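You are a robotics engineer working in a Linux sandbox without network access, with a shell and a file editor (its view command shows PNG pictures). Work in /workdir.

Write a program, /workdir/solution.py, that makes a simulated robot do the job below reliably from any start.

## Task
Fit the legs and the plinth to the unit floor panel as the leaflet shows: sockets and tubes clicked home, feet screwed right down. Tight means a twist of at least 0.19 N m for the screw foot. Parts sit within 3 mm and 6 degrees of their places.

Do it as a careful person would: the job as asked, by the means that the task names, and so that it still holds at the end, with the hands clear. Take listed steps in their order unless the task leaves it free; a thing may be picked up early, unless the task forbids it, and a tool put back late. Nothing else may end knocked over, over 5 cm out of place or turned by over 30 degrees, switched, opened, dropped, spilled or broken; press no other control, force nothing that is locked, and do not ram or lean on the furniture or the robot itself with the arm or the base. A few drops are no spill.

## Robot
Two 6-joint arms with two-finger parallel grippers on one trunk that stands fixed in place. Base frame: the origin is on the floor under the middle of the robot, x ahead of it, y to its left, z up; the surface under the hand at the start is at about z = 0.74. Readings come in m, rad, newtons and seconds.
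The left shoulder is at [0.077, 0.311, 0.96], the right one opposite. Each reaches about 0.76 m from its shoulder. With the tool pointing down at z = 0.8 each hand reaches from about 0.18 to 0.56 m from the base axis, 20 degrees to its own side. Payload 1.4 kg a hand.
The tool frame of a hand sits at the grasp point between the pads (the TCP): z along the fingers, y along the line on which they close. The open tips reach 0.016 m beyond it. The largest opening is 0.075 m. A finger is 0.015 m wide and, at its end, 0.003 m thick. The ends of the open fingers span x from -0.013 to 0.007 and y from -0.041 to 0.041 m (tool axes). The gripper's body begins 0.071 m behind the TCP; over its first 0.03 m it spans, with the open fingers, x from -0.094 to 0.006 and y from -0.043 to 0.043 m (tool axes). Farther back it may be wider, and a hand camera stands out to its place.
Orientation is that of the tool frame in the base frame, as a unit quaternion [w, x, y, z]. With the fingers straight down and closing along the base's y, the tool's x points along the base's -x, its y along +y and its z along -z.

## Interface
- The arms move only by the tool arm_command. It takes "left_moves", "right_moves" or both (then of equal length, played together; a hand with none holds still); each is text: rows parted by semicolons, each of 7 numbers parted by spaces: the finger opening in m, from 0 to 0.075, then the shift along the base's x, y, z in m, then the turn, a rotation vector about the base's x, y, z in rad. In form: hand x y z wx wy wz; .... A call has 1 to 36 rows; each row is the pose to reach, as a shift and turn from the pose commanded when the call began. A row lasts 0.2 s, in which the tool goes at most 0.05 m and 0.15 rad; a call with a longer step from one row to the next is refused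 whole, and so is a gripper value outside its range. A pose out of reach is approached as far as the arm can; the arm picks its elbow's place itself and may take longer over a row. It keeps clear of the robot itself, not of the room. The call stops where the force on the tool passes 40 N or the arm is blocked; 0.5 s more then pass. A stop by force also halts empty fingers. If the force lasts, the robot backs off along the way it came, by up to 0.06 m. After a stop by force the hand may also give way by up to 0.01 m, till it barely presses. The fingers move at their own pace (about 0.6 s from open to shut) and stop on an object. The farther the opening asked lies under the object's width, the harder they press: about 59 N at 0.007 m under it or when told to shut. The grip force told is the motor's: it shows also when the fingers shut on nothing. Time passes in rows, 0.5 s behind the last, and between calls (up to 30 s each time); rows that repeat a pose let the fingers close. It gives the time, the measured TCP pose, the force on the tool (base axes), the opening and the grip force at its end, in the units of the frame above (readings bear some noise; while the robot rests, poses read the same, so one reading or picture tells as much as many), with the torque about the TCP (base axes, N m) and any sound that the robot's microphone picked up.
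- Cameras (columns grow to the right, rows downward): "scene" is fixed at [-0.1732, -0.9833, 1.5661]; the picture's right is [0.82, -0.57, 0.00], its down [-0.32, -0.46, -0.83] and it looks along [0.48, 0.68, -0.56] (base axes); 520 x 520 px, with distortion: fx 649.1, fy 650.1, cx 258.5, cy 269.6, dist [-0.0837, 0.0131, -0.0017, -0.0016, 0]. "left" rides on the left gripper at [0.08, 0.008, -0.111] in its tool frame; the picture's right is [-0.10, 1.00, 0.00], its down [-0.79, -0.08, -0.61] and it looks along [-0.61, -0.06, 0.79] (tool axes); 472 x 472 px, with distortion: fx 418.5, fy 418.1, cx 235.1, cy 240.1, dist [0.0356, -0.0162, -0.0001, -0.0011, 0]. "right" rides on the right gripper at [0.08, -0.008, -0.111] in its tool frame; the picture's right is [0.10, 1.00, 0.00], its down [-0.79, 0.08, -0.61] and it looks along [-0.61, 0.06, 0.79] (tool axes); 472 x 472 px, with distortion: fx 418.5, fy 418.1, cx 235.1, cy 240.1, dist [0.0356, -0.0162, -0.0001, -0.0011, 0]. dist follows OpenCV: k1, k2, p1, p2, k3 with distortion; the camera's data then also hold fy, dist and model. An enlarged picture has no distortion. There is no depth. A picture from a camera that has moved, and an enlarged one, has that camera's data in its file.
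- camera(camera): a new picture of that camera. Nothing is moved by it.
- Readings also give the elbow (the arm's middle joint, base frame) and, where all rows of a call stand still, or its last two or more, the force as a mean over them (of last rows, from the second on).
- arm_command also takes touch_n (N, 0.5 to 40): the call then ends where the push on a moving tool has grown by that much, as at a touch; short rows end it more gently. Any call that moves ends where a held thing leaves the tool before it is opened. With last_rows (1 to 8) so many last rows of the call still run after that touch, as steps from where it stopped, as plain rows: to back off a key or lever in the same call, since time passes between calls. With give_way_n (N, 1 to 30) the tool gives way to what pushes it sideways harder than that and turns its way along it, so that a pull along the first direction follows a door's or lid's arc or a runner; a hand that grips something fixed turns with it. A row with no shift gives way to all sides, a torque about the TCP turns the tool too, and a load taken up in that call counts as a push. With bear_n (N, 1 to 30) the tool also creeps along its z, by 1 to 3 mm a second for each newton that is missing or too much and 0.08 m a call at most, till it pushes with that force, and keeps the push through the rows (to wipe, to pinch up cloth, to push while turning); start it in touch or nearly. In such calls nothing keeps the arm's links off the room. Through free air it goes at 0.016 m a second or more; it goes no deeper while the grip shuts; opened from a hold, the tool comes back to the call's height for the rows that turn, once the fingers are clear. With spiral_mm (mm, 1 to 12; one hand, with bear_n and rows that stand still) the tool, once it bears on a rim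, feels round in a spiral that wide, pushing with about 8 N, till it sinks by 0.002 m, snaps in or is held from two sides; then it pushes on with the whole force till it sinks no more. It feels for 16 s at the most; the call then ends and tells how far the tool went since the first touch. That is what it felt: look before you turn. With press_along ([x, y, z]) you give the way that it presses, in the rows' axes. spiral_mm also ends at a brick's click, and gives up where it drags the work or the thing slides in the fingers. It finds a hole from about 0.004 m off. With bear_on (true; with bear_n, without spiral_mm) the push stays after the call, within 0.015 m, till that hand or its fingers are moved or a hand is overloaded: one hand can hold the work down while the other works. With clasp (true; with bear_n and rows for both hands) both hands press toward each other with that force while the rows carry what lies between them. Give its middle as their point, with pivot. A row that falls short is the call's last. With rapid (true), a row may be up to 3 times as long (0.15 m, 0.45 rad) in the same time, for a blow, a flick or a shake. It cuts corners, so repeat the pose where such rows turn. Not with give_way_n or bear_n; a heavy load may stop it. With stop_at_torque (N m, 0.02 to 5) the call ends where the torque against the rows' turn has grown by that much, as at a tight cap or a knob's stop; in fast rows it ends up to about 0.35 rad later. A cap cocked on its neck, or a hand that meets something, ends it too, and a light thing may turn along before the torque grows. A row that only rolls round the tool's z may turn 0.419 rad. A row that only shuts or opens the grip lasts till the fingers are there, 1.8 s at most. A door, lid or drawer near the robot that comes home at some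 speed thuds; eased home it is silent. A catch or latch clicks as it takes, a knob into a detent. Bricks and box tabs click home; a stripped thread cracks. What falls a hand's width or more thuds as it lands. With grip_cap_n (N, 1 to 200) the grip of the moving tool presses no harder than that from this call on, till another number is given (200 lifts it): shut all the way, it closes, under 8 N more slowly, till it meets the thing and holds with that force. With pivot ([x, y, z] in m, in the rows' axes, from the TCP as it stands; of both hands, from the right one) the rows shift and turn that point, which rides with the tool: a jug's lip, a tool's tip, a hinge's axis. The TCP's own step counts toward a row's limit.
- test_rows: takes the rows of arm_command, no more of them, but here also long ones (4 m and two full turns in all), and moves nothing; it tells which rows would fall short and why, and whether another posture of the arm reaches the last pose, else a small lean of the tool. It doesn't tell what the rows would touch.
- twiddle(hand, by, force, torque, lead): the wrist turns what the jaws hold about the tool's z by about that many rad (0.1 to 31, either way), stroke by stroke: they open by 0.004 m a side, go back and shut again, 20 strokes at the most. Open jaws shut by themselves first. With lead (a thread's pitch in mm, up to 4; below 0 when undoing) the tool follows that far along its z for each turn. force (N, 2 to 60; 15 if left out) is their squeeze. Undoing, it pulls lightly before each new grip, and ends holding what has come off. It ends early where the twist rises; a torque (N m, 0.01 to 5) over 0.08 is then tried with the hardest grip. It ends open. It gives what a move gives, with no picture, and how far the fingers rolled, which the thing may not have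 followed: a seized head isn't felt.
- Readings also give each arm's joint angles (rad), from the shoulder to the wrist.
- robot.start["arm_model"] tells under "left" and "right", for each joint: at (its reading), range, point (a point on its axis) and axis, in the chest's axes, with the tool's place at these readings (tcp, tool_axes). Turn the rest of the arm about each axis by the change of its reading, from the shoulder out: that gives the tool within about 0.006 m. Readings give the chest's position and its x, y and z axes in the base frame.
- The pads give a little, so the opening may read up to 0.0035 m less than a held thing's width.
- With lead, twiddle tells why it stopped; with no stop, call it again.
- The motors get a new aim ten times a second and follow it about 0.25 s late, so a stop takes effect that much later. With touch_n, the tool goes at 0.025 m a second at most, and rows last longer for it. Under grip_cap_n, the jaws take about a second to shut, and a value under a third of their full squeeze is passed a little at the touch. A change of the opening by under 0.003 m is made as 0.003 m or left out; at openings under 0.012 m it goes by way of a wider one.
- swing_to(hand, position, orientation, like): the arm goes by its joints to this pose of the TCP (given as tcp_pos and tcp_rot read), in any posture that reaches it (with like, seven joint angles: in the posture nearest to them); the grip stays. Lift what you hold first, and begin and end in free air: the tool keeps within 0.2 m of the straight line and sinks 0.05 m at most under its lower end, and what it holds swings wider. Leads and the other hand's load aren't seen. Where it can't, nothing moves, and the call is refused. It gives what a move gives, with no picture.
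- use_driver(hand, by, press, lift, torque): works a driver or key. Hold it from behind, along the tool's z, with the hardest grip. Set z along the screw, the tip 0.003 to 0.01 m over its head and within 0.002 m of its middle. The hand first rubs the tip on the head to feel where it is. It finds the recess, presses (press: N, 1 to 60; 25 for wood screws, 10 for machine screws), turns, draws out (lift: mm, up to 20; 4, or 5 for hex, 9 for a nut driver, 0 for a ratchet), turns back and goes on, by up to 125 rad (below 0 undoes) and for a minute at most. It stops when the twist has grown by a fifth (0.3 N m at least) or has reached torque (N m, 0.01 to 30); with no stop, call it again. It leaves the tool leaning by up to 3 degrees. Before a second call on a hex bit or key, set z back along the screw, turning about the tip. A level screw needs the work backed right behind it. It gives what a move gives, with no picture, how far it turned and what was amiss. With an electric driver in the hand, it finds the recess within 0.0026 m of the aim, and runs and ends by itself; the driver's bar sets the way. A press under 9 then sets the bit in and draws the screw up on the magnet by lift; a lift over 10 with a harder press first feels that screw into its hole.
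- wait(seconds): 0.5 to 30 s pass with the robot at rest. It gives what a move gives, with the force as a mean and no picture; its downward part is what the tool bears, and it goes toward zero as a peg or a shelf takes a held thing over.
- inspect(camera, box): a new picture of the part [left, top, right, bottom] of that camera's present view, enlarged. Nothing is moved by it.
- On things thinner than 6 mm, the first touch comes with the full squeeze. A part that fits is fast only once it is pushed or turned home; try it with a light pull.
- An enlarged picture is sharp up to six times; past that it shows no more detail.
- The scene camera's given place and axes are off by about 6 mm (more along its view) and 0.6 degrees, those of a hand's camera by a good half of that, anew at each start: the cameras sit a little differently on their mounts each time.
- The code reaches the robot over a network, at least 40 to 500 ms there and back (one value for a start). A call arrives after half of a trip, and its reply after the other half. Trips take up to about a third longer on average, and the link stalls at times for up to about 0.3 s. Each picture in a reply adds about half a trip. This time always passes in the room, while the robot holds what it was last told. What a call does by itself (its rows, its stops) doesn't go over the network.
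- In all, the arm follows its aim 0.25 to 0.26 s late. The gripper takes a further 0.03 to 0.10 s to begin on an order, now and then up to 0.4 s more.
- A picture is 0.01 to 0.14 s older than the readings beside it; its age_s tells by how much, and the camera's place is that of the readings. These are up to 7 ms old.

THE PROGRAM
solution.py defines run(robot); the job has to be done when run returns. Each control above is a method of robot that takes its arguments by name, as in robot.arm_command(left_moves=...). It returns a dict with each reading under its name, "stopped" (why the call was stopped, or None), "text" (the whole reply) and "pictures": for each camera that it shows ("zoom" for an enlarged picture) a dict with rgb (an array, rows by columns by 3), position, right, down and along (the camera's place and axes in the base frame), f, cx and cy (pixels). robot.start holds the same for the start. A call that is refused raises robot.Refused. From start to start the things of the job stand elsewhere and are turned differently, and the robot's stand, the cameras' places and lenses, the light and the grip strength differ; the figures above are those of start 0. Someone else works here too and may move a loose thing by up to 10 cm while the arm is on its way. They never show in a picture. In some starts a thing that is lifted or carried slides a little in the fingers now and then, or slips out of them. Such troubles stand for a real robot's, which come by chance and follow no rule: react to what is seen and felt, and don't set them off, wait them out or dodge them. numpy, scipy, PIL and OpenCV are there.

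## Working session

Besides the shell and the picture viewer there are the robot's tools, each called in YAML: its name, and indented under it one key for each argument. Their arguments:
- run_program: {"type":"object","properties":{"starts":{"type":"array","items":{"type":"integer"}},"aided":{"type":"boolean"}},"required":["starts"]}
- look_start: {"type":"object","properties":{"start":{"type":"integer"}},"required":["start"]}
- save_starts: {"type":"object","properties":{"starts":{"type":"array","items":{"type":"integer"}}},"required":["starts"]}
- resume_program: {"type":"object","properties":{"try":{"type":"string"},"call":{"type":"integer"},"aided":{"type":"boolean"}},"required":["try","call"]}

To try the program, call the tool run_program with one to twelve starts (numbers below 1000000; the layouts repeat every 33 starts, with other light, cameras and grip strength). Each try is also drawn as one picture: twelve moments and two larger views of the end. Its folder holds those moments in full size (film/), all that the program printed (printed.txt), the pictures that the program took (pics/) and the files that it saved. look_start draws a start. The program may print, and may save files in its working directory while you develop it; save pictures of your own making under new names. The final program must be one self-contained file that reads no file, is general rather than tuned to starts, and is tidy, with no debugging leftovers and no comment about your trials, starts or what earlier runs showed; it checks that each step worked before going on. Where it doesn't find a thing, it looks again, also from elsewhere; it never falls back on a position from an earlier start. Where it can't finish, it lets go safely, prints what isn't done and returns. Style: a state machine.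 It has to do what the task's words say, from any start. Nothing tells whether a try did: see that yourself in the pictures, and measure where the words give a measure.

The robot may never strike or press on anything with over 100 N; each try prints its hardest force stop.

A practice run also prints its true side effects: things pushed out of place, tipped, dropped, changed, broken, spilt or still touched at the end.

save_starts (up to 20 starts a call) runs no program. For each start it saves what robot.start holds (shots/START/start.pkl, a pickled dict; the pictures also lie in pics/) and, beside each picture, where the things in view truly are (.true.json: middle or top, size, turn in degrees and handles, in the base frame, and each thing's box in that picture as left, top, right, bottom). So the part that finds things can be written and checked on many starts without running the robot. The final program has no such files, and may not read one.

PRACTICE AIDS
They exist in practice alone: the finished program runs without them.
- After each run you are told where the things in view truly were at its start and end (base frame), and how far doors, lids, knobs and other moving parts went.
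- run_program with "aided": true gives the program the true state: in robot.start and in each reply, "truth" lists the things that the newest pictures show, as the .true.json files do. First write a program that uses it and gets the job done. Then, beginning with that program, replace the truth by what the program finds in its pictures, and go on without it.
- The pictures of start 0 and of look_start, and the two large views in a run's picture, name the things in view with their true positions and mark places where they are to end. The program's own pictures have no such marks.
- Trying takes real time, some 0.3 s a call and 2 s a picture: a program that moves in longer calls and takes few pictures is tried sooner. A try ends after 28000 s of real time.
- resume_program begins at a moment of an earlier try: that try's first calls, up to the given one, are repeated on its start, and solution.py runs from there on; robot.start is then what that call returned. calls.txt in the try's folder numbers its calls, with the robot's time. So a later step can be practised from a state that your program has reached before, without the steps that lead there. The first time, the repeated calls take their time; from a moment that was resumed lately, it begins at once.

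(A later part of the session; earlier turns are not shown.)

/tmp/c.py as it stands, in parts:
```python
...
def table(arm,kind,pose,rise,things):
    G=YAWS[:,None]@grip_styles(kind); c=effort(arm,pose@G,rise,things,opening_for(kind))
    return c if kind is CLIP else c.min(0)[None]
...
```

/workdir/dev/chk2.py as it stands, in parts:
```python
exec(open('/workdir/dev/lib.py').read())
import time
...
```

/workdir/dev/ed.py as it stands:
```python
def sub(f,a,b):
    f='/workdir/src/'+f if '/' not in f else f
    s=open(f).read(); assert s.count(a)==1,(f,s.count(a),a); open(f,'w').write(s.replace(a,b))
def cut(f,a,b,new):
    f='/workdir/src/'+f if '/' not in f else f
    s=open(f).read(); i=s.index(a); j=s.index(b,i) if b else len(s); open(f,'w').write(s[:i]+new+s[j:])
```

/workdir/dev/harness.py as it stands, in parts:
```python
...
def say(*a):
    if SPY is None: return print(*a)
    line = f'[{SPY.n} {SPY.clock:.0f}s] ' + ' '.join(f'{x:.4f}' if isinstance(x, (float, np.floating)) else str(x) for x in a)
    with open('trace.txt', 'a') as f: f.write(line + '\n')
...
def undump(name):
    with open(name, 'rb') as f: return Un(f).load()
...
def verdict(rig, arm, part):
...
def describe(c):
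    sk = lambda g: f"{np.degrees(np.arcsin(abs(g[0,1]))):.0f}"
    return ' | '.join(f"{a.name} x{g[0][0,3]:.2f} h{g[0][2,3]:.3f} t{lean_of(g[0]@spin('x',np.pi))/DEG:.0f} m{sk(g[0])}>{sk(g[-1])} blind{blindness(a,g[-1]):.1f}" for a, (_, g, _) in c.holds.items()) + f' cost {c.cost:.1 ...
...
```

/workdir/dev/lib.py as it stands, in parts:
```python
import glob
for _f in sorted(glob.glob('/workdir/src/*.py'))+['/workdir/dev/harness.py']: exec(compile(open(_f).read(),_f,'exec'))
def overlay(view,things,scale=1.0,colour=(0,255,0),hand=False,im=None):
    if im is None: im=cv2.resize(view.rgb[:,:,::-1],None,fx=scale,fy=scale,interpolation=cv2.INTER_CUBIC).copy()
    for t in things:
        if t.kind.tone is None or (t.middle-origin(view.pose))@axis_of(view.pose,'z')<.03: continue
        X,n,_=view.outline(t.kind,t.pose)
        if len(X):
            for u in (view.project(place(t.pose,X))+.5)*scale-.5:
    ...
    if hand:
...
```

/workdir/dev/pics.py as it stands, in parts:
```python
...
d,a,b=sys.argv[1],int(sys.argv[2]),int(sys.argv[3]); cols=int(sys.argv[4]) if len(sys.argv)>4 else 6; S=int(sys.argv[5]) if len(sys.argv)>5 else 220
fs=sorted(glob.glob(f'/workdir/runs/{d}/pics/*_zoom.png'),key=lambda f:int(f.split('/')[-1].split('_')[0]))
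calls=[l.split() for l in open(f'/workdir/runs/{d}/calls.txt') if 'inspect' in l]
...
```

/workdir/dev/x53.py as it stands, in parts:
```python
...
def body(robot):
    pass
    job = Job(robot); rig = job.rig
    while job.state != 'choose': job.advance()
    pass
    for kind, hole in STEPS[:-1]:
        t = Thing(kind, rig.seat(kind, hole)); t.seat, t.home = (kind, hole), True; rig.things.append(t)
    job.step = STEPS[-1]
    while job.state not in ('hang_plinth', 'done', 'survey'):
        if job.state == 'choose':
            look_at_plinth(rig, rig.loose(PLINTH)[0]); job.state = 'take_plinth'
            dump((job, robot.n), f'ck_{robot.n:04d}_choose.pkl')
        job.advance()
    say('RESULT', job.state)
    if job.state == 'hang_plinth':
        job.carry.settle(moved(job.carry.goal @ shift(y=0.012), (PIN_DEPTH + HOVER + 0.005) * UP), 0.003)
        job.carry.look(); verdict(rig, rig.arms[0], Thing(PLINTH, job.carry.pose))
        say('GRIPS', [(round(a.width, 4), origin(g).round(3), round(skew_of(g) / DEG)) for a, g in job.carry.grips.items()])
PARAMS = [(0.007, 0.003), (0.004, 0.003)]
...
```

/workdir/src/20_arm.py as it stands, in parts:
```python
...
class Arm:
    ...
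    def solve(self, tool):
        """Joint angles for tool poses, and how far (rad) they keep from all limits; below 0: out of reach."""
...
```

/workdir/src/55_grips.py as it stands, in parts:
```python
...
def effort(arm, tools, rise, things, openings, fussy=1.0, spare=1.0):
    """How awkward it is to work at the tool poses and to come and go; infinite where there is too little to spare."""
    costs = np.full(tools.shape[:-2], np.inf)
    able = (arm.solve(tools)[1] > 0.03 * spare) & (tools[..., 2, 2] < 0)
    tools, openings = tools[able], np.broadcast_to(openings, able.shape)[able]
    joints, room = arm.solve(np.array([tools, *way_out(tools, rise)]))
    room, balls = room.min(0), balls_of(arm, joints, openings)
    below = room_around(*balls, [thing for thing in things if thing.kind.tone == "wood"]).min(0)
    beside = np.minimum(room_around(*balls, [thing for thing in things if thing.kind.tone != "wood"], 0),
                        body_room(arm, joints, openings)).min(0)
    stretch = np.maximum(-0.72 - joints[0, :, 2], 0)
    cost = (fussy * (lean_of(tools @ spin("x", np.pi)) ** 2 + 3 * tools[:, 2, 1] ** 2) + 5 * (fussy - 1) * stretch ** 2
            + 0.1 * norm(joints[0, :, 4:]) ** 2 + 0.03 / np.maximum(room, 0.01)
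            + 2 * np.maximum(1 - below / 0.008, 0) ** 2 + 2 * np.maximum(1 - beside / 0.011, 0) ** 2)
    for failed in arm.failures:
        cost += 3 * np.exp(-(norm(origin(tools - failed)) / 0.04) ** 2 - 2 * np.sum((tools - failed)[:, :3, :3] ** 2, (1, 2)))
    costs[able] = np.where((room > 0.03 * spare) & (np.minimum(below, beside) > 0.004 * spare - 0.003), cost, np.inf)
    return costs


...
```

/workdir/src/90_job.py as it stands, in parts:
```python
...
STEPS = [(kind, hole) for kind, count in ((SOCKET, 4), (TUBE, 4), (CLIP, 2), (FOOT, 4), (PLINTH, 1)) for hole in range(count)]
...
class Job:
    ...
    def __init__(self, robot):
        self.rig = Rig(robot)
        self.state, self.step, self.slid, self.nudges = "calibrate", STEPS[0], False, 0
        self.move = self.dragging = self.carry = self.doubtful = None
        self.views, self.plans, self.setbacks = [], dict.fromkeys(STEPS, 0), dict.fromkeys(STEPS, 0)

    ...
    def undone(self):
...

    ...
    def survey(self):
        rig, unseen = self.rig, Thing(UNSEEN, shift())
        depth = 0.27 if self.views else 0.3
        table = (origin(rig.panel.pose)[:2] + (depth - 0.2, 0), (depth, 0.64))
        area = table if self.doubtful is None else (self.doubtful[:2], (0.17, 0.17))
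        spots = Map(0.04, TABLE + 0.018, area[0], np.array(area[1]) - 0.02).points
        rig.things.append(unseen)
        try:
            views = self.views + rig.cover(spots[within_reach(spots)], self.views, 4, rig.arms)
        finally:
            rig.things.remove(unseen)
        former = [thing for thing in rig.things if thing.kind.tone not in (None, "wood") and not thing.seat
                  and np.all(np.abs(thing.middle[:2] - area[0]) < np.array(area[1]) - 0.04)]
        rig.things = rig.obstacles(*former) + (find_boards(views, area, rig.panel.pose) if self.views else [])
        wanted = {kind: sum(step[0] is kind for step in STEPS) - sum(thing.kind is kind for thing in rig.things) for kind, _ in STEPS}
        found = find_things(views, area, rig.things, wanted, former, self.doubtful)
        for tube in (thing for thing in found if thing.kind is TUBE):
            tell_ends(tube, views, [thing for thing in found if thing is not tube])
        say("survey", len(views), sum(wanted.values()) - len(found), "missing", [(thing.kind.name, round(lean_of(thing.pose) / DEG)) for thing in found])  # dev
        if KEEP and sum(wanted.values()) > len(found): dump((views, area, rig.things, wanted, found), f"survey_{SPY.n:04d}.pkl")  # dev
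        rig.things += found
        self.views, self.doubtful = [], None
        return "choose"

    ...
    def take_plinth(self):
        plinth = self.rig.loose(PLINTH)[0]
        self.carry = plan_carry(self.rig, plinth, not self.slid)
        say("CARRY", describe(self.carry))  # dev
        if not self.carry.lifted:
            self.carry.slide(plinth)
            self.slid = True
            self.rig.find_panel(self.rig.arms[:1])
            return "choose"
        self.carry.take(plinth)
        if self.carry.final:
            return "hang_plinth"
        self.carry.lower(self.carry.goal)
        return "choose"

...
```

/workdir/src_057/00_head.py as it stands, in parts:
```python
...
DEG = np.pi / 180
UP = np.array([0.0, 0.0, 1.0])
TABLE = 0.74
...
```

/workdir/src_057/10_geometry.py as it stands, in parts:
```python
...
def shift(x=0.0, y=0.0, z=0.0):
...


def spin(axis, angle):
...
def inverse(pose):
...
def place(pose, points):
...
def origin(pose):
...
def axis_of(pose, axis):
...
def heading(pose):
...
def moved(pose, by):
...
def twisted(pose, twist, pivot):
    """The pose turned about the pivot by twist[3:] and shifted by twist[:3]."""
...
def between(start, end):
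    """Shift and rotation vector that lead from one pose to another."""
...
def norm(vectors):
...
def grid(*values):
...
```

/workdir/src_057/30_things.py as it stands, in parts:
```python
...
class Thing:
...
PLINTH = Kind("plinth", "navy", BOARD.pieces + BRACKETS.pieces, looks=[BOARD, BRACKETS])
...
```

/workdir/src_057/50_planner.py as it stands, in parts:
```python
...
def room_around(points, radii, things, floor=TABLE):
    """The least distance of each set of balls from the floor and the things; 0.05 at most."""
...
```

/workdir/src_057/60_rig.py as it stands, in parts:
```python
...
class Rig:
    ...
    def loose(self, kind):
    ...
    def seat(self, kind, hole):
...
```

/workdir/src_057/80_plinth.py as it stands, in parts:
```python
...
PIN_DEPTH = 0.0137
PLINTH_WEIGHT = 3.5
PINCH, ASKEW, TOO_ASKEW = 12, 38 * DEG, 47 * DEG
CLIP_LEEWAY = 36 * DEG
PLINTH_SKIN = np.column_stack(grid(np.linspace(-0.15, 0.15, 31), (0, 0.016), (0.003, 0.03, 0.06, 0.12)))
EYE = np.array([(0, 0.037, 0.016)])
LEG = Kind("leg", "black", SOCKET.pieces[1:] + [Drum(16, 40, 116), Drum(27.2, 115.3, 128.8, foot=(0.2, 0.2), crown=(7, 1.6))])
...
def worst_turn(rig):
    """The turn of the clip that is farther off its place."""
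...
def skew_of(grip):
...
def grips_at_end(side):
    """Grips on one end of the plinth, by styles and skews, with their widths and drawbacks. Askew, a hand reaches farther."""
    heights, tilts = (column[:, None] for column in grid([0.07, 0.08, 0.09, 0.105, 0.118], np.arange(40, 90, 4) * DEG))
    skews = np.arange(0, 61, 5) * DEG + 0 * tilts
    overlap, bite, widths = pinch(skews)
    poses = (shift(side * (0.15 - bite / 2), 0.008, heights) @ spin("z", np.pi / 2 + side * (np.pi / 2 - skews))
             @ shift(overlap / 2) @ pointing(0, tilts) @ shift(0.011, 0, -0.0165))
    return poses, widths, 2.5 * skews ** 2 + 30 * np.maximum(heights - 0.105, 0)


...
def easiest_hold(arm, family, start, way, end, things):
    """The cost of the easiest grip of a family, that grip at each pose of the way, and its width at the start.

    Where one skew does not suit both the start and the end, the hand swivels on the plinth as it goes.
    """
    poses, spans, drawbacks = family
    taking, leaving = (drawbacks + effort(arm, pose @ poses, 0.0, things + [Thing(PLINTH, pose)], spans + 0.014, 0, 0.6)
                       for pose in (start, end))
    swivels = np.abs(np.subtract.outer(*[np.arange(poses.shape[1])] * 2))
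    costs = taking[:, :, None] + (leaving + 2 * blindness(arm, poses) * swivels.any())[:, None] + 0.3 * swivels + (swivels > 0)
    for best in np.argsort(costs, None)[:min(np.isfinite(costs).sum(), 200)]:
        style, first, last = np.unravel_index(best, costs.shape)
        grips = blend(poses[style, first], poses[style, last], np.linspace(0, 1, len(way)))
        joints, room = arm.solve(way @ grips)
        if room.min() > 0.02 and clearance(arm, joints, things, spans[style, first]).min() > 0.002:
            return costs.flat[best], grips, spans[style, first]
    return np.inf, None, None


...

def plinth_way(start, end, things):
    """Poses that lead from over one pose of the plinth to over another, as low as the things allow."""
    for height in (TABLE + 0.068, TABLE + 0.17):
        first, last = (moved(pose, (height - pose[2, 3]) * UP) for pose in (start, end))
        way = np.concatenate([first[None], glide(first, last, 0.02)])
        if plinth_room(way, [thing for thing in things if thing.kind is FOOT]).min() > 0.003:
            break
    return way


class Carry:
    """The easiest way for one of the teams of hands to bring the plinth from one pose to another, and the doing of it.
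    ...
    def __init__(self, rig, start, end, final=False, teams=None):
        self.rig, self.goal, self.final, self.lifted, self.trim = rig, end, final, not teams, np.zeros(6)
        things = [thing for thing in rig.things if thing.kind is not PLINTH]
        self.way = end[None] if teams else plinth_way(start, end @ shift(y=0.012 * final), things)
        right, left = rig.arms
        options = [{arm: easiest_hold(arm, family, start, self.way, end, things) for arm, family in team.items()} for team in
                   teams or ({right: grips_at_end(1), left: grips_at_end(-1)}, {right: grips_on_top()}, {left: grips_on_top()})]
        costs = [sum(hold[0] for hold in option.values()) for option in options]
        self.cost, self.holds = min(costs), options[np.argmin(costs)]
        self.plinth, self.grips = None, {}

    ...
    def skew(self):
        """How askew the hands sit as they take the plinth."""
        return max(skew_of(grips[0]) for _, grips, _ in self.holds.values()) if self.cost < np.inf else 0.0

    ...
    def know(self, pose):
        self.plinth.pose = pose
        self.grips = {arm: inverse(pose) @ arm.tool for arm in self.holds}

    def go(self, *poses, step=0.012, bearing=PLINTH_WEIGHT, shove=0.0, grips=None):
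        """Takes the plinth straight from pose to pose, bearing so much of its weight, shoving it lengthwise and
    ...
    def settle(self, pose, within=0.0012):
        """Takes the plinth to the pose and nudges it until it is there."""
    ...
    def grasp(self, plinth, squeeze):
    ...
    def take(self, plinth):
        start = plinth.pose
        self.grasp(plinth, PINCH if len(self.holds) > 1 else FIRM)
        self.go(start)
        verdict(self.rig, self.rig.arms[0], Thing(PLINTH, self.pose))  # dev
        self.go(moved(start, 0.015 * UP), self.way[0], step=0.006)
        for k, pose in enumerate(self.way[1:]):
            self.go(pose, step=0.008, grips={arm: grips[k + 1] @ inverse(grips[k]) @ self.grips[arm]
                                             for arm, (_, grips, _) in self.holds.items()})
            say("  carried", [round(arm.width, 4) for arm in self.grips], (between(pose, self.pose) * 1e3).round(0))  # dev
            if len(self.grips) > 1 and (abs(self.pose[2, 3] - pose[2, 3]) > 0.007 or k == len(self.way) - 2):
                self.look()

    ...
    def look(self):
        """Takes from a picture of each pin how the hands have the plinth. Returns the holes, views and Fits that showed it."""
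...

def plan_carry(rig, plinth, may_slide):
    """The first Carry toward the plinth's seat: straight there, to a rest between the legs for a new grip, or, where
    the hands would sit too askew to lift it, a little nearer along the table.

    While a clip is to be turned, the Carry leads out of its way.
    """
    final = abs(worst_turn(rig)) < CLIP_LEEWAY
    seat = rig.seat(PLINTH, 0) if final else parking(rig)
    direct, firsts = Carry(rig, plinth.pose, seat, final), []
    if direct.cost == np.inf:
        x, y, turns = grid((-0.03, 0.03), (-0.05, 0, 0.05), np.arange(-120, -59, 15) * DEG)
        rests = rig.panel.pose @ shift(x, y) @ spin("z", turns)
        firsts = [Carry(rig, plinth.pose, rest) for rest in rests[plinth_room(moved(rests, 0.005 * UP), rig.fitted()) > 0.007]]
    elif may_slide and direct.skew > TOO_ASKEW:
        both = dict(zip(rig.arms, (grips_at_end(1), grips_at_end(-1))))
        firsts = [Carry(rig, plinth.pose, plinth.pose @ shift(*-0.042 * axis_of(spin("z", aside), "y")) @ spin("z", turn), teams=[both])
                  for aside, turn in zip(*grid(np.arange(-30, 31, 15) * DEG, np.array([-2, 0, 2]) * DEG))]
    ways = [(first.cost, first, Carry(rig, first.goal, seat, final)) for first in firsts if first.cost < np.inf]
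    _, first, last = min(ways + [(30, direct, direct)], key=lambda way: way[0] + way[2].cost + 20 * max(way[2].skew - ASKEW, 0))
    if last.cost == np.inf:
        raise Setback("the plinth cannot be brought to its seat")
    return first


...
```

```bash
cd /workdir; cat > /tmp/t7.py <<'E'
exec(open('/workdir/dev/lib.py').read())
for ck in sys.argv[1:]:
    job = undump('/workdir/runs/' + ck)[0]; rig = job.rig; p = rig.loose(PLINTH)[0]; seat = rig.seat(PLINTH, 0)
    both = dict(zip(rig.arms, (grips_at_end(1), grips_at_end(-1))))
    for aside in (-45, -30, 0, 15):
      for turn in (2, -3, -8):
        goal = p.pose @ shift(*-0.042 * axis_of(spin("z", -aside*DEG), "y")) @ spin("z", turn*DEG)
        a, b = Carry(rig, p.pose, goal, teams=[both]), Carry(rig, goal, seat, True)
        print(aside, turn, (between(p.pose, goal)[:2]*1e3).round(), *[re.sub(r'x-?0\.\d+ |blind...|right|left', '', describe(c))[:-12] if c.cost < np.inf else None for c in (a, b)], sep='  ')
E
sed -i '1a import re' /tmp/t7.py; python3 /tmp/t7.py 056_start163/ck_0118_choose.pkl
```

```text
-45  2  [-27. -32.]   h0.100 t72 m50>50  |  h0.086 t68 m35>35  cost 10.   h0.100 t72 m45>25  |  h0.086 t68 m25>25  cost 8.7
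-45  -3  [-27. -32.]   h0.100 t72 m50>50  |  h0.086 t68 m35>35  cost 10.   h0.086 t68 m40>25  |  h0.100 t72 m30>30  cost 8.0
-45  -8  [-27. -32.]  None   h0.100 t72 m30>30  |  h0.086 t68 m45>25  cost 9.4
-30  2  [-34. -24.]   h0.100 t72 m50>50  |  h0.086 t68 m35>35  cost 10.   h0.086 t68 m45>25  |  h0.086 t68 m25>25  cost 8.0
-30  -3  [-34. -24.]  None   h0.100 t72 m35>35  |  h0.086 t68 m30>30  cost 7.8
-30  -8  [-34. -24.]  None   h0.086 t68 m30>30  |  h0.086 t68 m40>25  cost 8.0
0  2  [-42.  -4.]  None   h0.100 t72 m40>25  |  h0.086 t68 m25>25  cost 8.0
0  -3  [-42.  -4.]  None   h0.111 t76 m30>30  |  h0.100 t72 m25>25  cost 7.2
0  -8  [-42.  -4.]  None   h0.100 t72 m25>25  |  h0.086 t68 m35>25  cost 8.8
15  2  [-41.   7.]   h0.115 t64 m60>60  |  h0.086 t68 m35>35  cost 13.   h0.100 t72 m40>25  |  h0.086 t68 m25>25  cost 8.5
15  -3  [-41.   7.]  None   h0.111 t76 m30>30  |  h0.100 t72 m25>25  cost 8.1
15  -8  [-41.   7.]  None   h0.111 t76 m20>20  |  h0.086 t68 m35>25  cost 8.9
```

```bash
cd /workdir; cp -r src src_060; grep -n "def glide" -A8 src/10_geometry.py; grep -n "def twisted" -A8 src/10_geometry.py; grep -n "def between" -A8 src/10_geometry.py; cat dev/ed.py; cat > /tmp/e1.py <<'E'
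exec(open('/workdir/dev/ed.py').read())
f='80_plinth.py'
sub(f,'''PINCH, ASKEW, TOO_ASKEW = 12, 38 * DEG, 47 * DEG''','''PINCH, ASKEW, TOO_ASKEW = 12, 38 * DEG, 48 * DEG''')
sub(f,'''EYE = np.array''','''STAND_FRONT = np.column_stack(grid((-0.07, 0, 0.07), [-0.028], [0.005]))
EYE = np.array''')
sub(f,'''30 * np.maximum(heights - 0.105, 0)''','''18 * np.maximum(heights - 0.09, 0)''')
sub(f,'''    swivels = np.abs(np.subtract''','''    leaving = leaving + 8 * np.maximum(-0.65 - arm.solve(way[-1] @ poses)[0][..., 2], 0) ** 2
    swivels = np.abs(np.subtract''')
sub(f,'''def plinth_way(start, end, things):
    """Poses that lead from over one pose of the plinth to over another, as low as the things allow."""
    for height in (TABLE + 0.068, TABLE + 0.17):''','''def plinth_way(start, end, things, heights):
    """Poses that lead from over one pose of the plinth to over another, at the lowest height that the things allow."""
    for height in heights:''')
sub(f,'''        self.way = end[None] if teams else plinth_way(start, end @ shift(y=0.012 * final), things)
''','''        heights = [start[2, 3] + 0.003] if teams else [TABLE + 0.068, TABLE + 0.17]
        self.way = plinth_way(start, end @ shift(y=0.012 * final), things, heights)
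''')
sub(f,'''        """How askew the hands sit as they take the plinth."""
        return max(skew_of(grips[0]) for _, grips, _ in self.holds.values()) if self.cost < np.inf else 0.0''',
'''        """How askew the hands together sit as they take the plinth."""
        return norm(np.array([skew_of(grips[0]) for _, grips, _ in self.holds.values()])) if self.cost < np.inf else 0.0''')
sub(f,'''        self.plinth.pose = pose
        self.grips = {arm: inverse(pose) @ arm.tool for arm in self.holds}
''','''        """Takes the grips from the plinth's pose. Between two hands it pivots in the fingers, which the hands need not follow."""
        self.plinth.pose, followed = pose, np.r_[1, 1, 1, 1, [len(self.holds) == 1] * 2]
        for arm in self.holds:
            grip = inverse(pose) @ arm.tool
            before = self.grips.get(arm, grip)
            self.grips[arm] = twisted(before, between(before, grip) * followed, origin(before))
''')
cut(f,'''        for k, pose in enumerate(self.way[1:]):
            self.go(pose, step=0.008''','''        finally:
            rest = shift''','''        self.follow(0.008)

    def follow(self, step):
        """Takes the plinth along the way, and looks at it where it may have shifted in the fingers."""
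        for k, pose in enumerate(self.way[1:]):
            self.go(pose, step=step, grips={arm: grips[k + 1] @ inverse(grips[k]) @ self.grips[arm]
                                            for arm, (_, grips, _) in self.holds.items()})
            say("  carried", [round(arm.width, 4) for arm in self.grips], (between(pose, self.pose) * 1e3).round(0))  # dev
            if len(self.grips) > 1 and (not self.lifted or abs(self.pose[2, 3] - pose[2, 3]) > 0.007 or k == len(self.way) - 2):
                self.look()

    def slide(self, plinth):
        """Draws the plinth along, bearing it without lifting it, and leaves it upright wherever it has got to."""
        start = plinth.pose
        self.grasp(plinth, PINCH)
        try:
            self.go(self.way[0])
            self.follow(0.003)
            self.go(self.way[-1], step=0.003)
''')
sub(f,'''def plan_carry(rig, plinth, may_slide):
    """The first Carry toward the plinth's seat: straight there, to a rest between the legs for a new grip, or, where
    the hands would sit too askew to lift it, a little nearer along the table.
''','''def poses_nearer(rig, pose):
    """Poses to which the plinth may be slid, such that its stand stays about in place and clear of the panel."""
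    asides, turns = (column[:, None] for column in grid(np.arange(-30, 31, 15) * DEG, np.arange(-8, 9, 4) * DEG))
    lengths = np.array([0.042, 0.034, 0.026, 0.015])
    poses = pose @ shift(lengths * np.sin(asides), -lengths * np.cos(asides)) @ spin("z", turns)
    clear = room_around(place(poses, STAND_FRONT), 0, [rig.panel]) > -0.003
    return poses[np.arange(len(poses)), np.argmax(clear, 1)][clear.any(1)]


def plan_carry(rig, plinth, slid_from):
    """The first Carry toward the plinth's seat: straight there, to a rest between the legs for a new grip, or, where
    the hands would sit too askew to lift it, along the table to a little nearer than it first stood.
''')
sub(f,'''    elif may_slide and direct''','''    elif len(slid_from) < 3 and direct''')
cut(f,'''        firsts = [Carry(rig, plinth.pose, plinth.pose @ shift(*-0.042''','''    ways = [''','''        firsts = [Carry(rig, plinth.pose, goal, teams=[both]) for goal in poses_nearer(rig, (slid_from + [plinth.pose])[0])]
''')
f='90_job.py'
sub(f,'''self.slid, self.nudges = "calibrate", STEPS[0], False, 0''','''self.slid_from, self.nudges = "calibrate", STEPS[0], [], 0''')
sub(f,'''plinth, not self.slid)''','''plinth, self.slid_from)''')
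sub(f,'''            self.carry.slide(plinth)
            self.slid = True
''','''            self.slid_from.append(plinth.pose)
            self.carry.slide(plinth)
''')
E
python3 /tmp/e1.py; sed -n '/def take(self, plinth)/,/def let_go/p' src/80_plinth.py
```

```text
68:def glide(start, end, step=0.01):
69-    """Poses in steps along that way, without the start."""
70-    twist = between(start, end)
71-    count = int(max(norm(twist[:3]), 0.25 * norm(twist[3:])) / step) + 1
72-    return blend(start, end, np.arange(1, count + 1) / count)
73-
74-
75-def norm(vectors):
76-    return np.linalg.norm(vectors, axis=-1)
48:def twisted(pose, twist, pivot):
49-    """The pose turned about the pivot by twist[3:] and shifted by twist[:3]."""
50-    turn = Rotation.from_rotvec(twist[3:]).as_matrix()
51-    change = shift(*(pivot + twist[:3] - turn @ pivot))
52-    change[:3, :3] = turn
53-    return change @ pose
54-
55-
56-def between(start, end):
56:def between(start, end):
57-    """Shift and rotation vector that lead from one pose to another."""
58-    turn = end[..., :3, :3] @ np.swapaxes(start[..., :3, :3], -1, -2)
59-    return np.concatenate([origin(end) - origin(start), Rotation.from_matrix(turn).as_rotvec()], -1)
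60-
61-
62-def blend(start, end, shares):
63-    """Poses at these shares of the straight way from start to end."""
64-    twist = between(start, end)
def sub(f,a,b):
    f='/workdir/src/'+f if '/' not in f else f
    s=open(f).read(); assert s.count(a)==1,(f,s.count(a),a); open(f,'w').write(s.replace(a,b))
def cut(f,a,b,new):
    f='/workdir/src/'+f if '/' not in f else f
    s=open(f).read(); i=s.index(a); j=s.index(b,i) if b else len(s); open(f,'w').write(s[:i]+new+s[j:])
    def take(self, plinth):
        start = plinth.pose
        self.grasp(plinth, PINCH if len(self.holds) > 1 else FIRM)
        self.go(start)
        verdict(self.rig, self.rig.arms[0], Thing(PLINTH, self.pose))  # dev
        self.go(moved(start, 0.015 * UP), self.way[0], step=0.006)
        self.follow(0.008)

    def follow(self, step):
        """Takes the plinth along the way, and looks at it where it may have shifted in the fingers."""
        for k, pose in enumerate(self.way[1:]):
            self.go(pose, step=step, grips={arm: grips[k + 1] @ inverse(grips[k]) @ self.grips[arm]
                                            for arm, (_, grips, _) in self.holds.items()})
            say("  carried", [round(arm.width, 4) for arm in self.grips], (between(pose, self.pose) * 1e3).round(0))  # dev
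            if len(self.grips) > 1 and (not self.lifted or abs(self.pose[2, 3] - pose[2, 3]) > 0.007 or k == len(self.way) - 2):
                self.look()

    def slide(self, plinth):
        """Draws the plinth along, bearing it without lifting it, and leaves it upright wherever it has got to."""
        start = plinth.pose
        self.grasp(plinth, PINCH)
        try:
            self.go(self.way[0])
            self.follow(0.003)
            self.go(self.way[-1], step=0.003)
        finally:
            rest = shift(*origin(self.pose)[:2], start[2, 3]) @ spin("z", heading(self.pose))
            self.go(moved(rest, -0.003 * UP), step=0.004, bearing=0)
            plinth.pose = rest
            self.let_go()

    def let_go(self):
```

```bash
cd /workdir; cat > /tmp/e2.py <<'E'
exec(open('/workdir/dev/ed.py').read())
f='80_plinth.py'
cut(f,'''    ways = [(first.cost''','''    if last.cost == np.inf''','''    ways = [(first.cost * (1 if first.lifted else 0.25), first, Carry(rig, first.goal, seat, final))
            for first in firsts if first.cost < np.inf]
    _, first, last = min(ways + [(0, direct, direct)], key=lambda way: way[0] + way[2].cost + 20 * max(way[2].skew - ASKEW, 0))
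''')
E
python3 /tmp/e2.py; cat > /tmp/t8.py <<'E'
exec(open('/workdir/dev/lib.py').read())
import re,time
for run in sys.argv[1:]:
  slid=[]
  for ck in sorted(glob.glob(f'/workdir/runs/{run}/ck_*choose*')):
    job = undump(ck)[0]; rig = job.rig
    if job.undone()[:1] != STEPS[-1:] or not rig.loose(PLINTH) or len(slid)>1: continue
    [a.__dict__.setdefault("failures",[]) for a in job.rig.arms]
    p = rig.loose(PLINTH)[0]; seat = rig.seat(PLINTH, 0); t=time.time()
    a = plan_carry(rig, p, slid); slid.append(p.pose); b = Carry(rig, a.goal, seat, True)
    print(run, (between(p.pose, a.goal)[[0,1,5]]*1e3).round(), *[re.sub(r'x-?0\.\d+ |blind...|right|left', '', describe(c)) if c.cost < np.inf else None for c in (a, b)[:2-a.final]], round(time.time()-t), sep='  ')
E
python3 /tmp/t8.py 056_start163 056_start97 056_start114 060_start229 > /tmp/o1 & python3 /tmp/t8.py 056_start147 056_start36 060_start217 058_start210 060_start214 060_start221 > /tmp/o2; wait; cat /tmp/o1 /tmp/o2
```

```text
056_start163  [-38.  18. -70.]   h0.110 t80 m45>25  |  h0.086 t68 m35>35  cost 14.3 z0.75 rest   h0.110 t80 m25>25  |  h0.085 t72 m25>25  cost 8.6 z0.81 final  76
056_start163  [ -35.   -6. -116.]   h0.086 t68 m55>35  |  h0.086 t68 m30>30  cost 11.8 z0.75 rest   h0.111 t76 m30>30  |  h0.086 t68 m30>30  cost 7.9 z0.81 final  80
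056_start97  [-42.  -4. -70.]   h0.100 t72 m50>30  |  h0.086 t68 m40>40  cost 12.1 z0.75 rest   h0.100 t72 m30>30  |  h0.086 t68 m30>30  cost 6.9 z0.81 final  74
056_start97  [ -13.   28. -206.]   h0.100 t72 m55>30  |  h0.086 t68 m30>30  cost 11.6 z0.75 rest   h0.100 t72 m30>30  |  h0.086 t68 m30>30  cost 6.6 z0.81 final  79
056_start114  [-41.   8.   0.]   h0.100 t72 m55>55  |  h0.113 t72 m55>55  cost 16.4 z0.74 rest   h0.085 t72 m40>20  |  h0.100 t72 m30>30  cost 9.3 z0.81 final  86
056_start147  [-41.   8.   0.]   h0.111 t76 m50>50  |  h0.113 t72 m50>50  cost 15.0 z0.74 rest   h0.085 t72 m40>30  |  h0.101 t68 m30>30  cost 8.8 z0.81 final  87
056_start147  [-116.  -18.  -62.]   h0.086 t68 m40>25  |  h0.086 t68 m30>30  cost 8.8 z0.81 final  107
056_start36  [ -42.    6. -140.]   h0.101 t68 m50>50  |  h0.090 t56 m5>5  cost 7.5 z0.75 rest   h0.076 t68 m30>30  |  h0.074 t44 m5>5  cost 4.0 z0.81 final  168
056_start36  [ -82.  -77. -339.]   h0.067 t64 m35>20  |  h0.073 t48 m5>5  cost 5.3 z0.81 final  8
060_start217  [ -76.  -21. -162.]   h0.086 t68 m40>25  |  h0.086 t68 m25>25  cost 7.5 z0.81 final  6
060_start217  [-28. -18.  71.]   h0.076 t68 m15>15  |  h0.076 t68 m20>20  cost 3.6 z0.81 final  7
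058_start210  [-232.   82.   73.]   h0.077 t64 m35>35  |  h0.086 t68 m30>30  cost 5.7 z0.91 rest   h0.109 t35 m0>0  cost 5.1 z0.91 final  84
058_start210  [  39.   38. 1309.]   h0.109 t35 m0>0  cost 5.1 z0.91 final  3
060_start214  [-97.  36. 249.]   h0.074 t44 m5>5  |  h0.085 t72 m35>20  cost 5.6 z0.81 final  4
060_start221  [-86.  -1.  19.]   h0.086 t68 m25>25  |  h0.077 t64 m15>15  cost 4.5 z0.81 final  4Traceback (most recent call last):
  File "/tmp/t8.py", line 10, in <module>
    a = plan_carry(rig, p, slid); slid.append(p.pose); b = Carry(rig, a.goal, seat, True)
  File "/workdir/src/80_plinth.py", line 543, in plan_carry
    raise Setback("the plinth cannot be brought to its seat")
Setback: the plinth cannot be brought to its seat
```

```bash
cd /workdir; export OMP_NUM_THREADS=1 OPENBLAS_NUM_THREADS=1; cat > /tmp/t9.py <<'E'
exec(open('/workdir/dev/lib.py').read())
import re,time
for ck in ('ck_1122_choose.pkl','ck_1163_choose.pkl'):
    job = undump('/workdir/runs/060_start229/'+ck)[0]; rig = job.rig; p = rig.loose(PLINTH)[0]; seat = rig.seat(PLINTH, 0)
    print(origin(p.pose).round(3), heading(p.pose)/DEG, worst_turn(rig)/DEG, origin(seat), heading(seat)/DEG)
    things = [t for t in rig.things if t.kind is not PLINTH]
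    c = Carry(rig, p.pose, seat, True); print(c.cost)
    for arm in rig.arms:
        h = easiest_hold(arm, grips_at_end(-arm.side), p.pose, c.way, seat, things); print(arm.name, h[0], h[1] is not None and (skew_of(h[1][0])/DEG, skew_of(h[1][-1])/DEG))
    t=time.time()
    try: a = plan_carry(rig, p, []); print(describe(a), (between(p.pose, a.goal)[[0,1,5]]*1e3).round(), time.time()-t)
    except Setback as e: print(e)
E
python3 /tmp/t9.py; grep -n "relocate plinth" runs/060_start229/trace.txt | head -2
```

```text
[ 0.751 -0.063  0.744] -85.31495354560793 -37.943944453752565 [ 0.6507 -0.1371  0.758 ] -96.68632130566962
12.551154818201859
right 7.170196661294404 (np.float64(54.99999999999999), np.float64(25.000000000000004))
left 5.380958156907456 (np.float64(35.0), np.float64(35.0))
right x0.14 h0.100 t72 m50>30 blind0.3 | left x-0.14 h0.086 t68 m40>40 blind0.3 cost 12.1 z0.75 rest [-38.  18. -70.] 36.552810192108154
[ 0.714 -0.074  0.746] -83.01001020248383 -32.395524018579394 [ 0.6487 -0.1386  0.758 ] -97.02548155069572
10.54846488858924
right 5.701074238988899 (np.float64(45.00000000000001), np.float64(24.999999999999996))
left 4.8473906496003405 (np.float64(29.99999999999999), np.float64(29.99999999999999))
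right x0.14 h0.086 t68 m45>25 blind0.2 | left x-0.14 h0.111 t76 m30>30 blind0.7 cost 10.5 z0.81 final [ -65.  -65. -245.] 1.0235719680786133
521:[1098 2193s]   relocate plinth [  1.  -1.  -2. -13.  -9. -24.] 184 0.7500
534:[1134 2268s]   relocate plinth [ 2.  2.  1.  6. 15.  3.] 156 0.8100
```

```bash
cd /workdir; sed -i 's/lengths = np.array(\[0.042, 0.034, 0.026, 0.015\])/lengths = np.array([0.042, 0.034, 0.026, 0.015, 0.0])/' src/80_plinth.py; python3 - <<'E'
s=open('/workdir/dev/x53.py').read()
s=s.replace("        say('GRIPS'","        job.carry.settle(moved(job.carry.goal @ shift(y=0.006), (PIN_DEPTH + 0.007) * UP), 0.003); job.carry.look(); job.carry.settle(moved(job.carry.goal, (PIN_DEPTH + 0.007) * UP)); verdict(rig, rig.arms[0], Thing(PLINTH, job.carry.pose))\n        say('GRIPS'")
open('/workdir/dev/x53.py','w').write(s)
E
dev/build.sh x53.py
```

```text
(no output)
```

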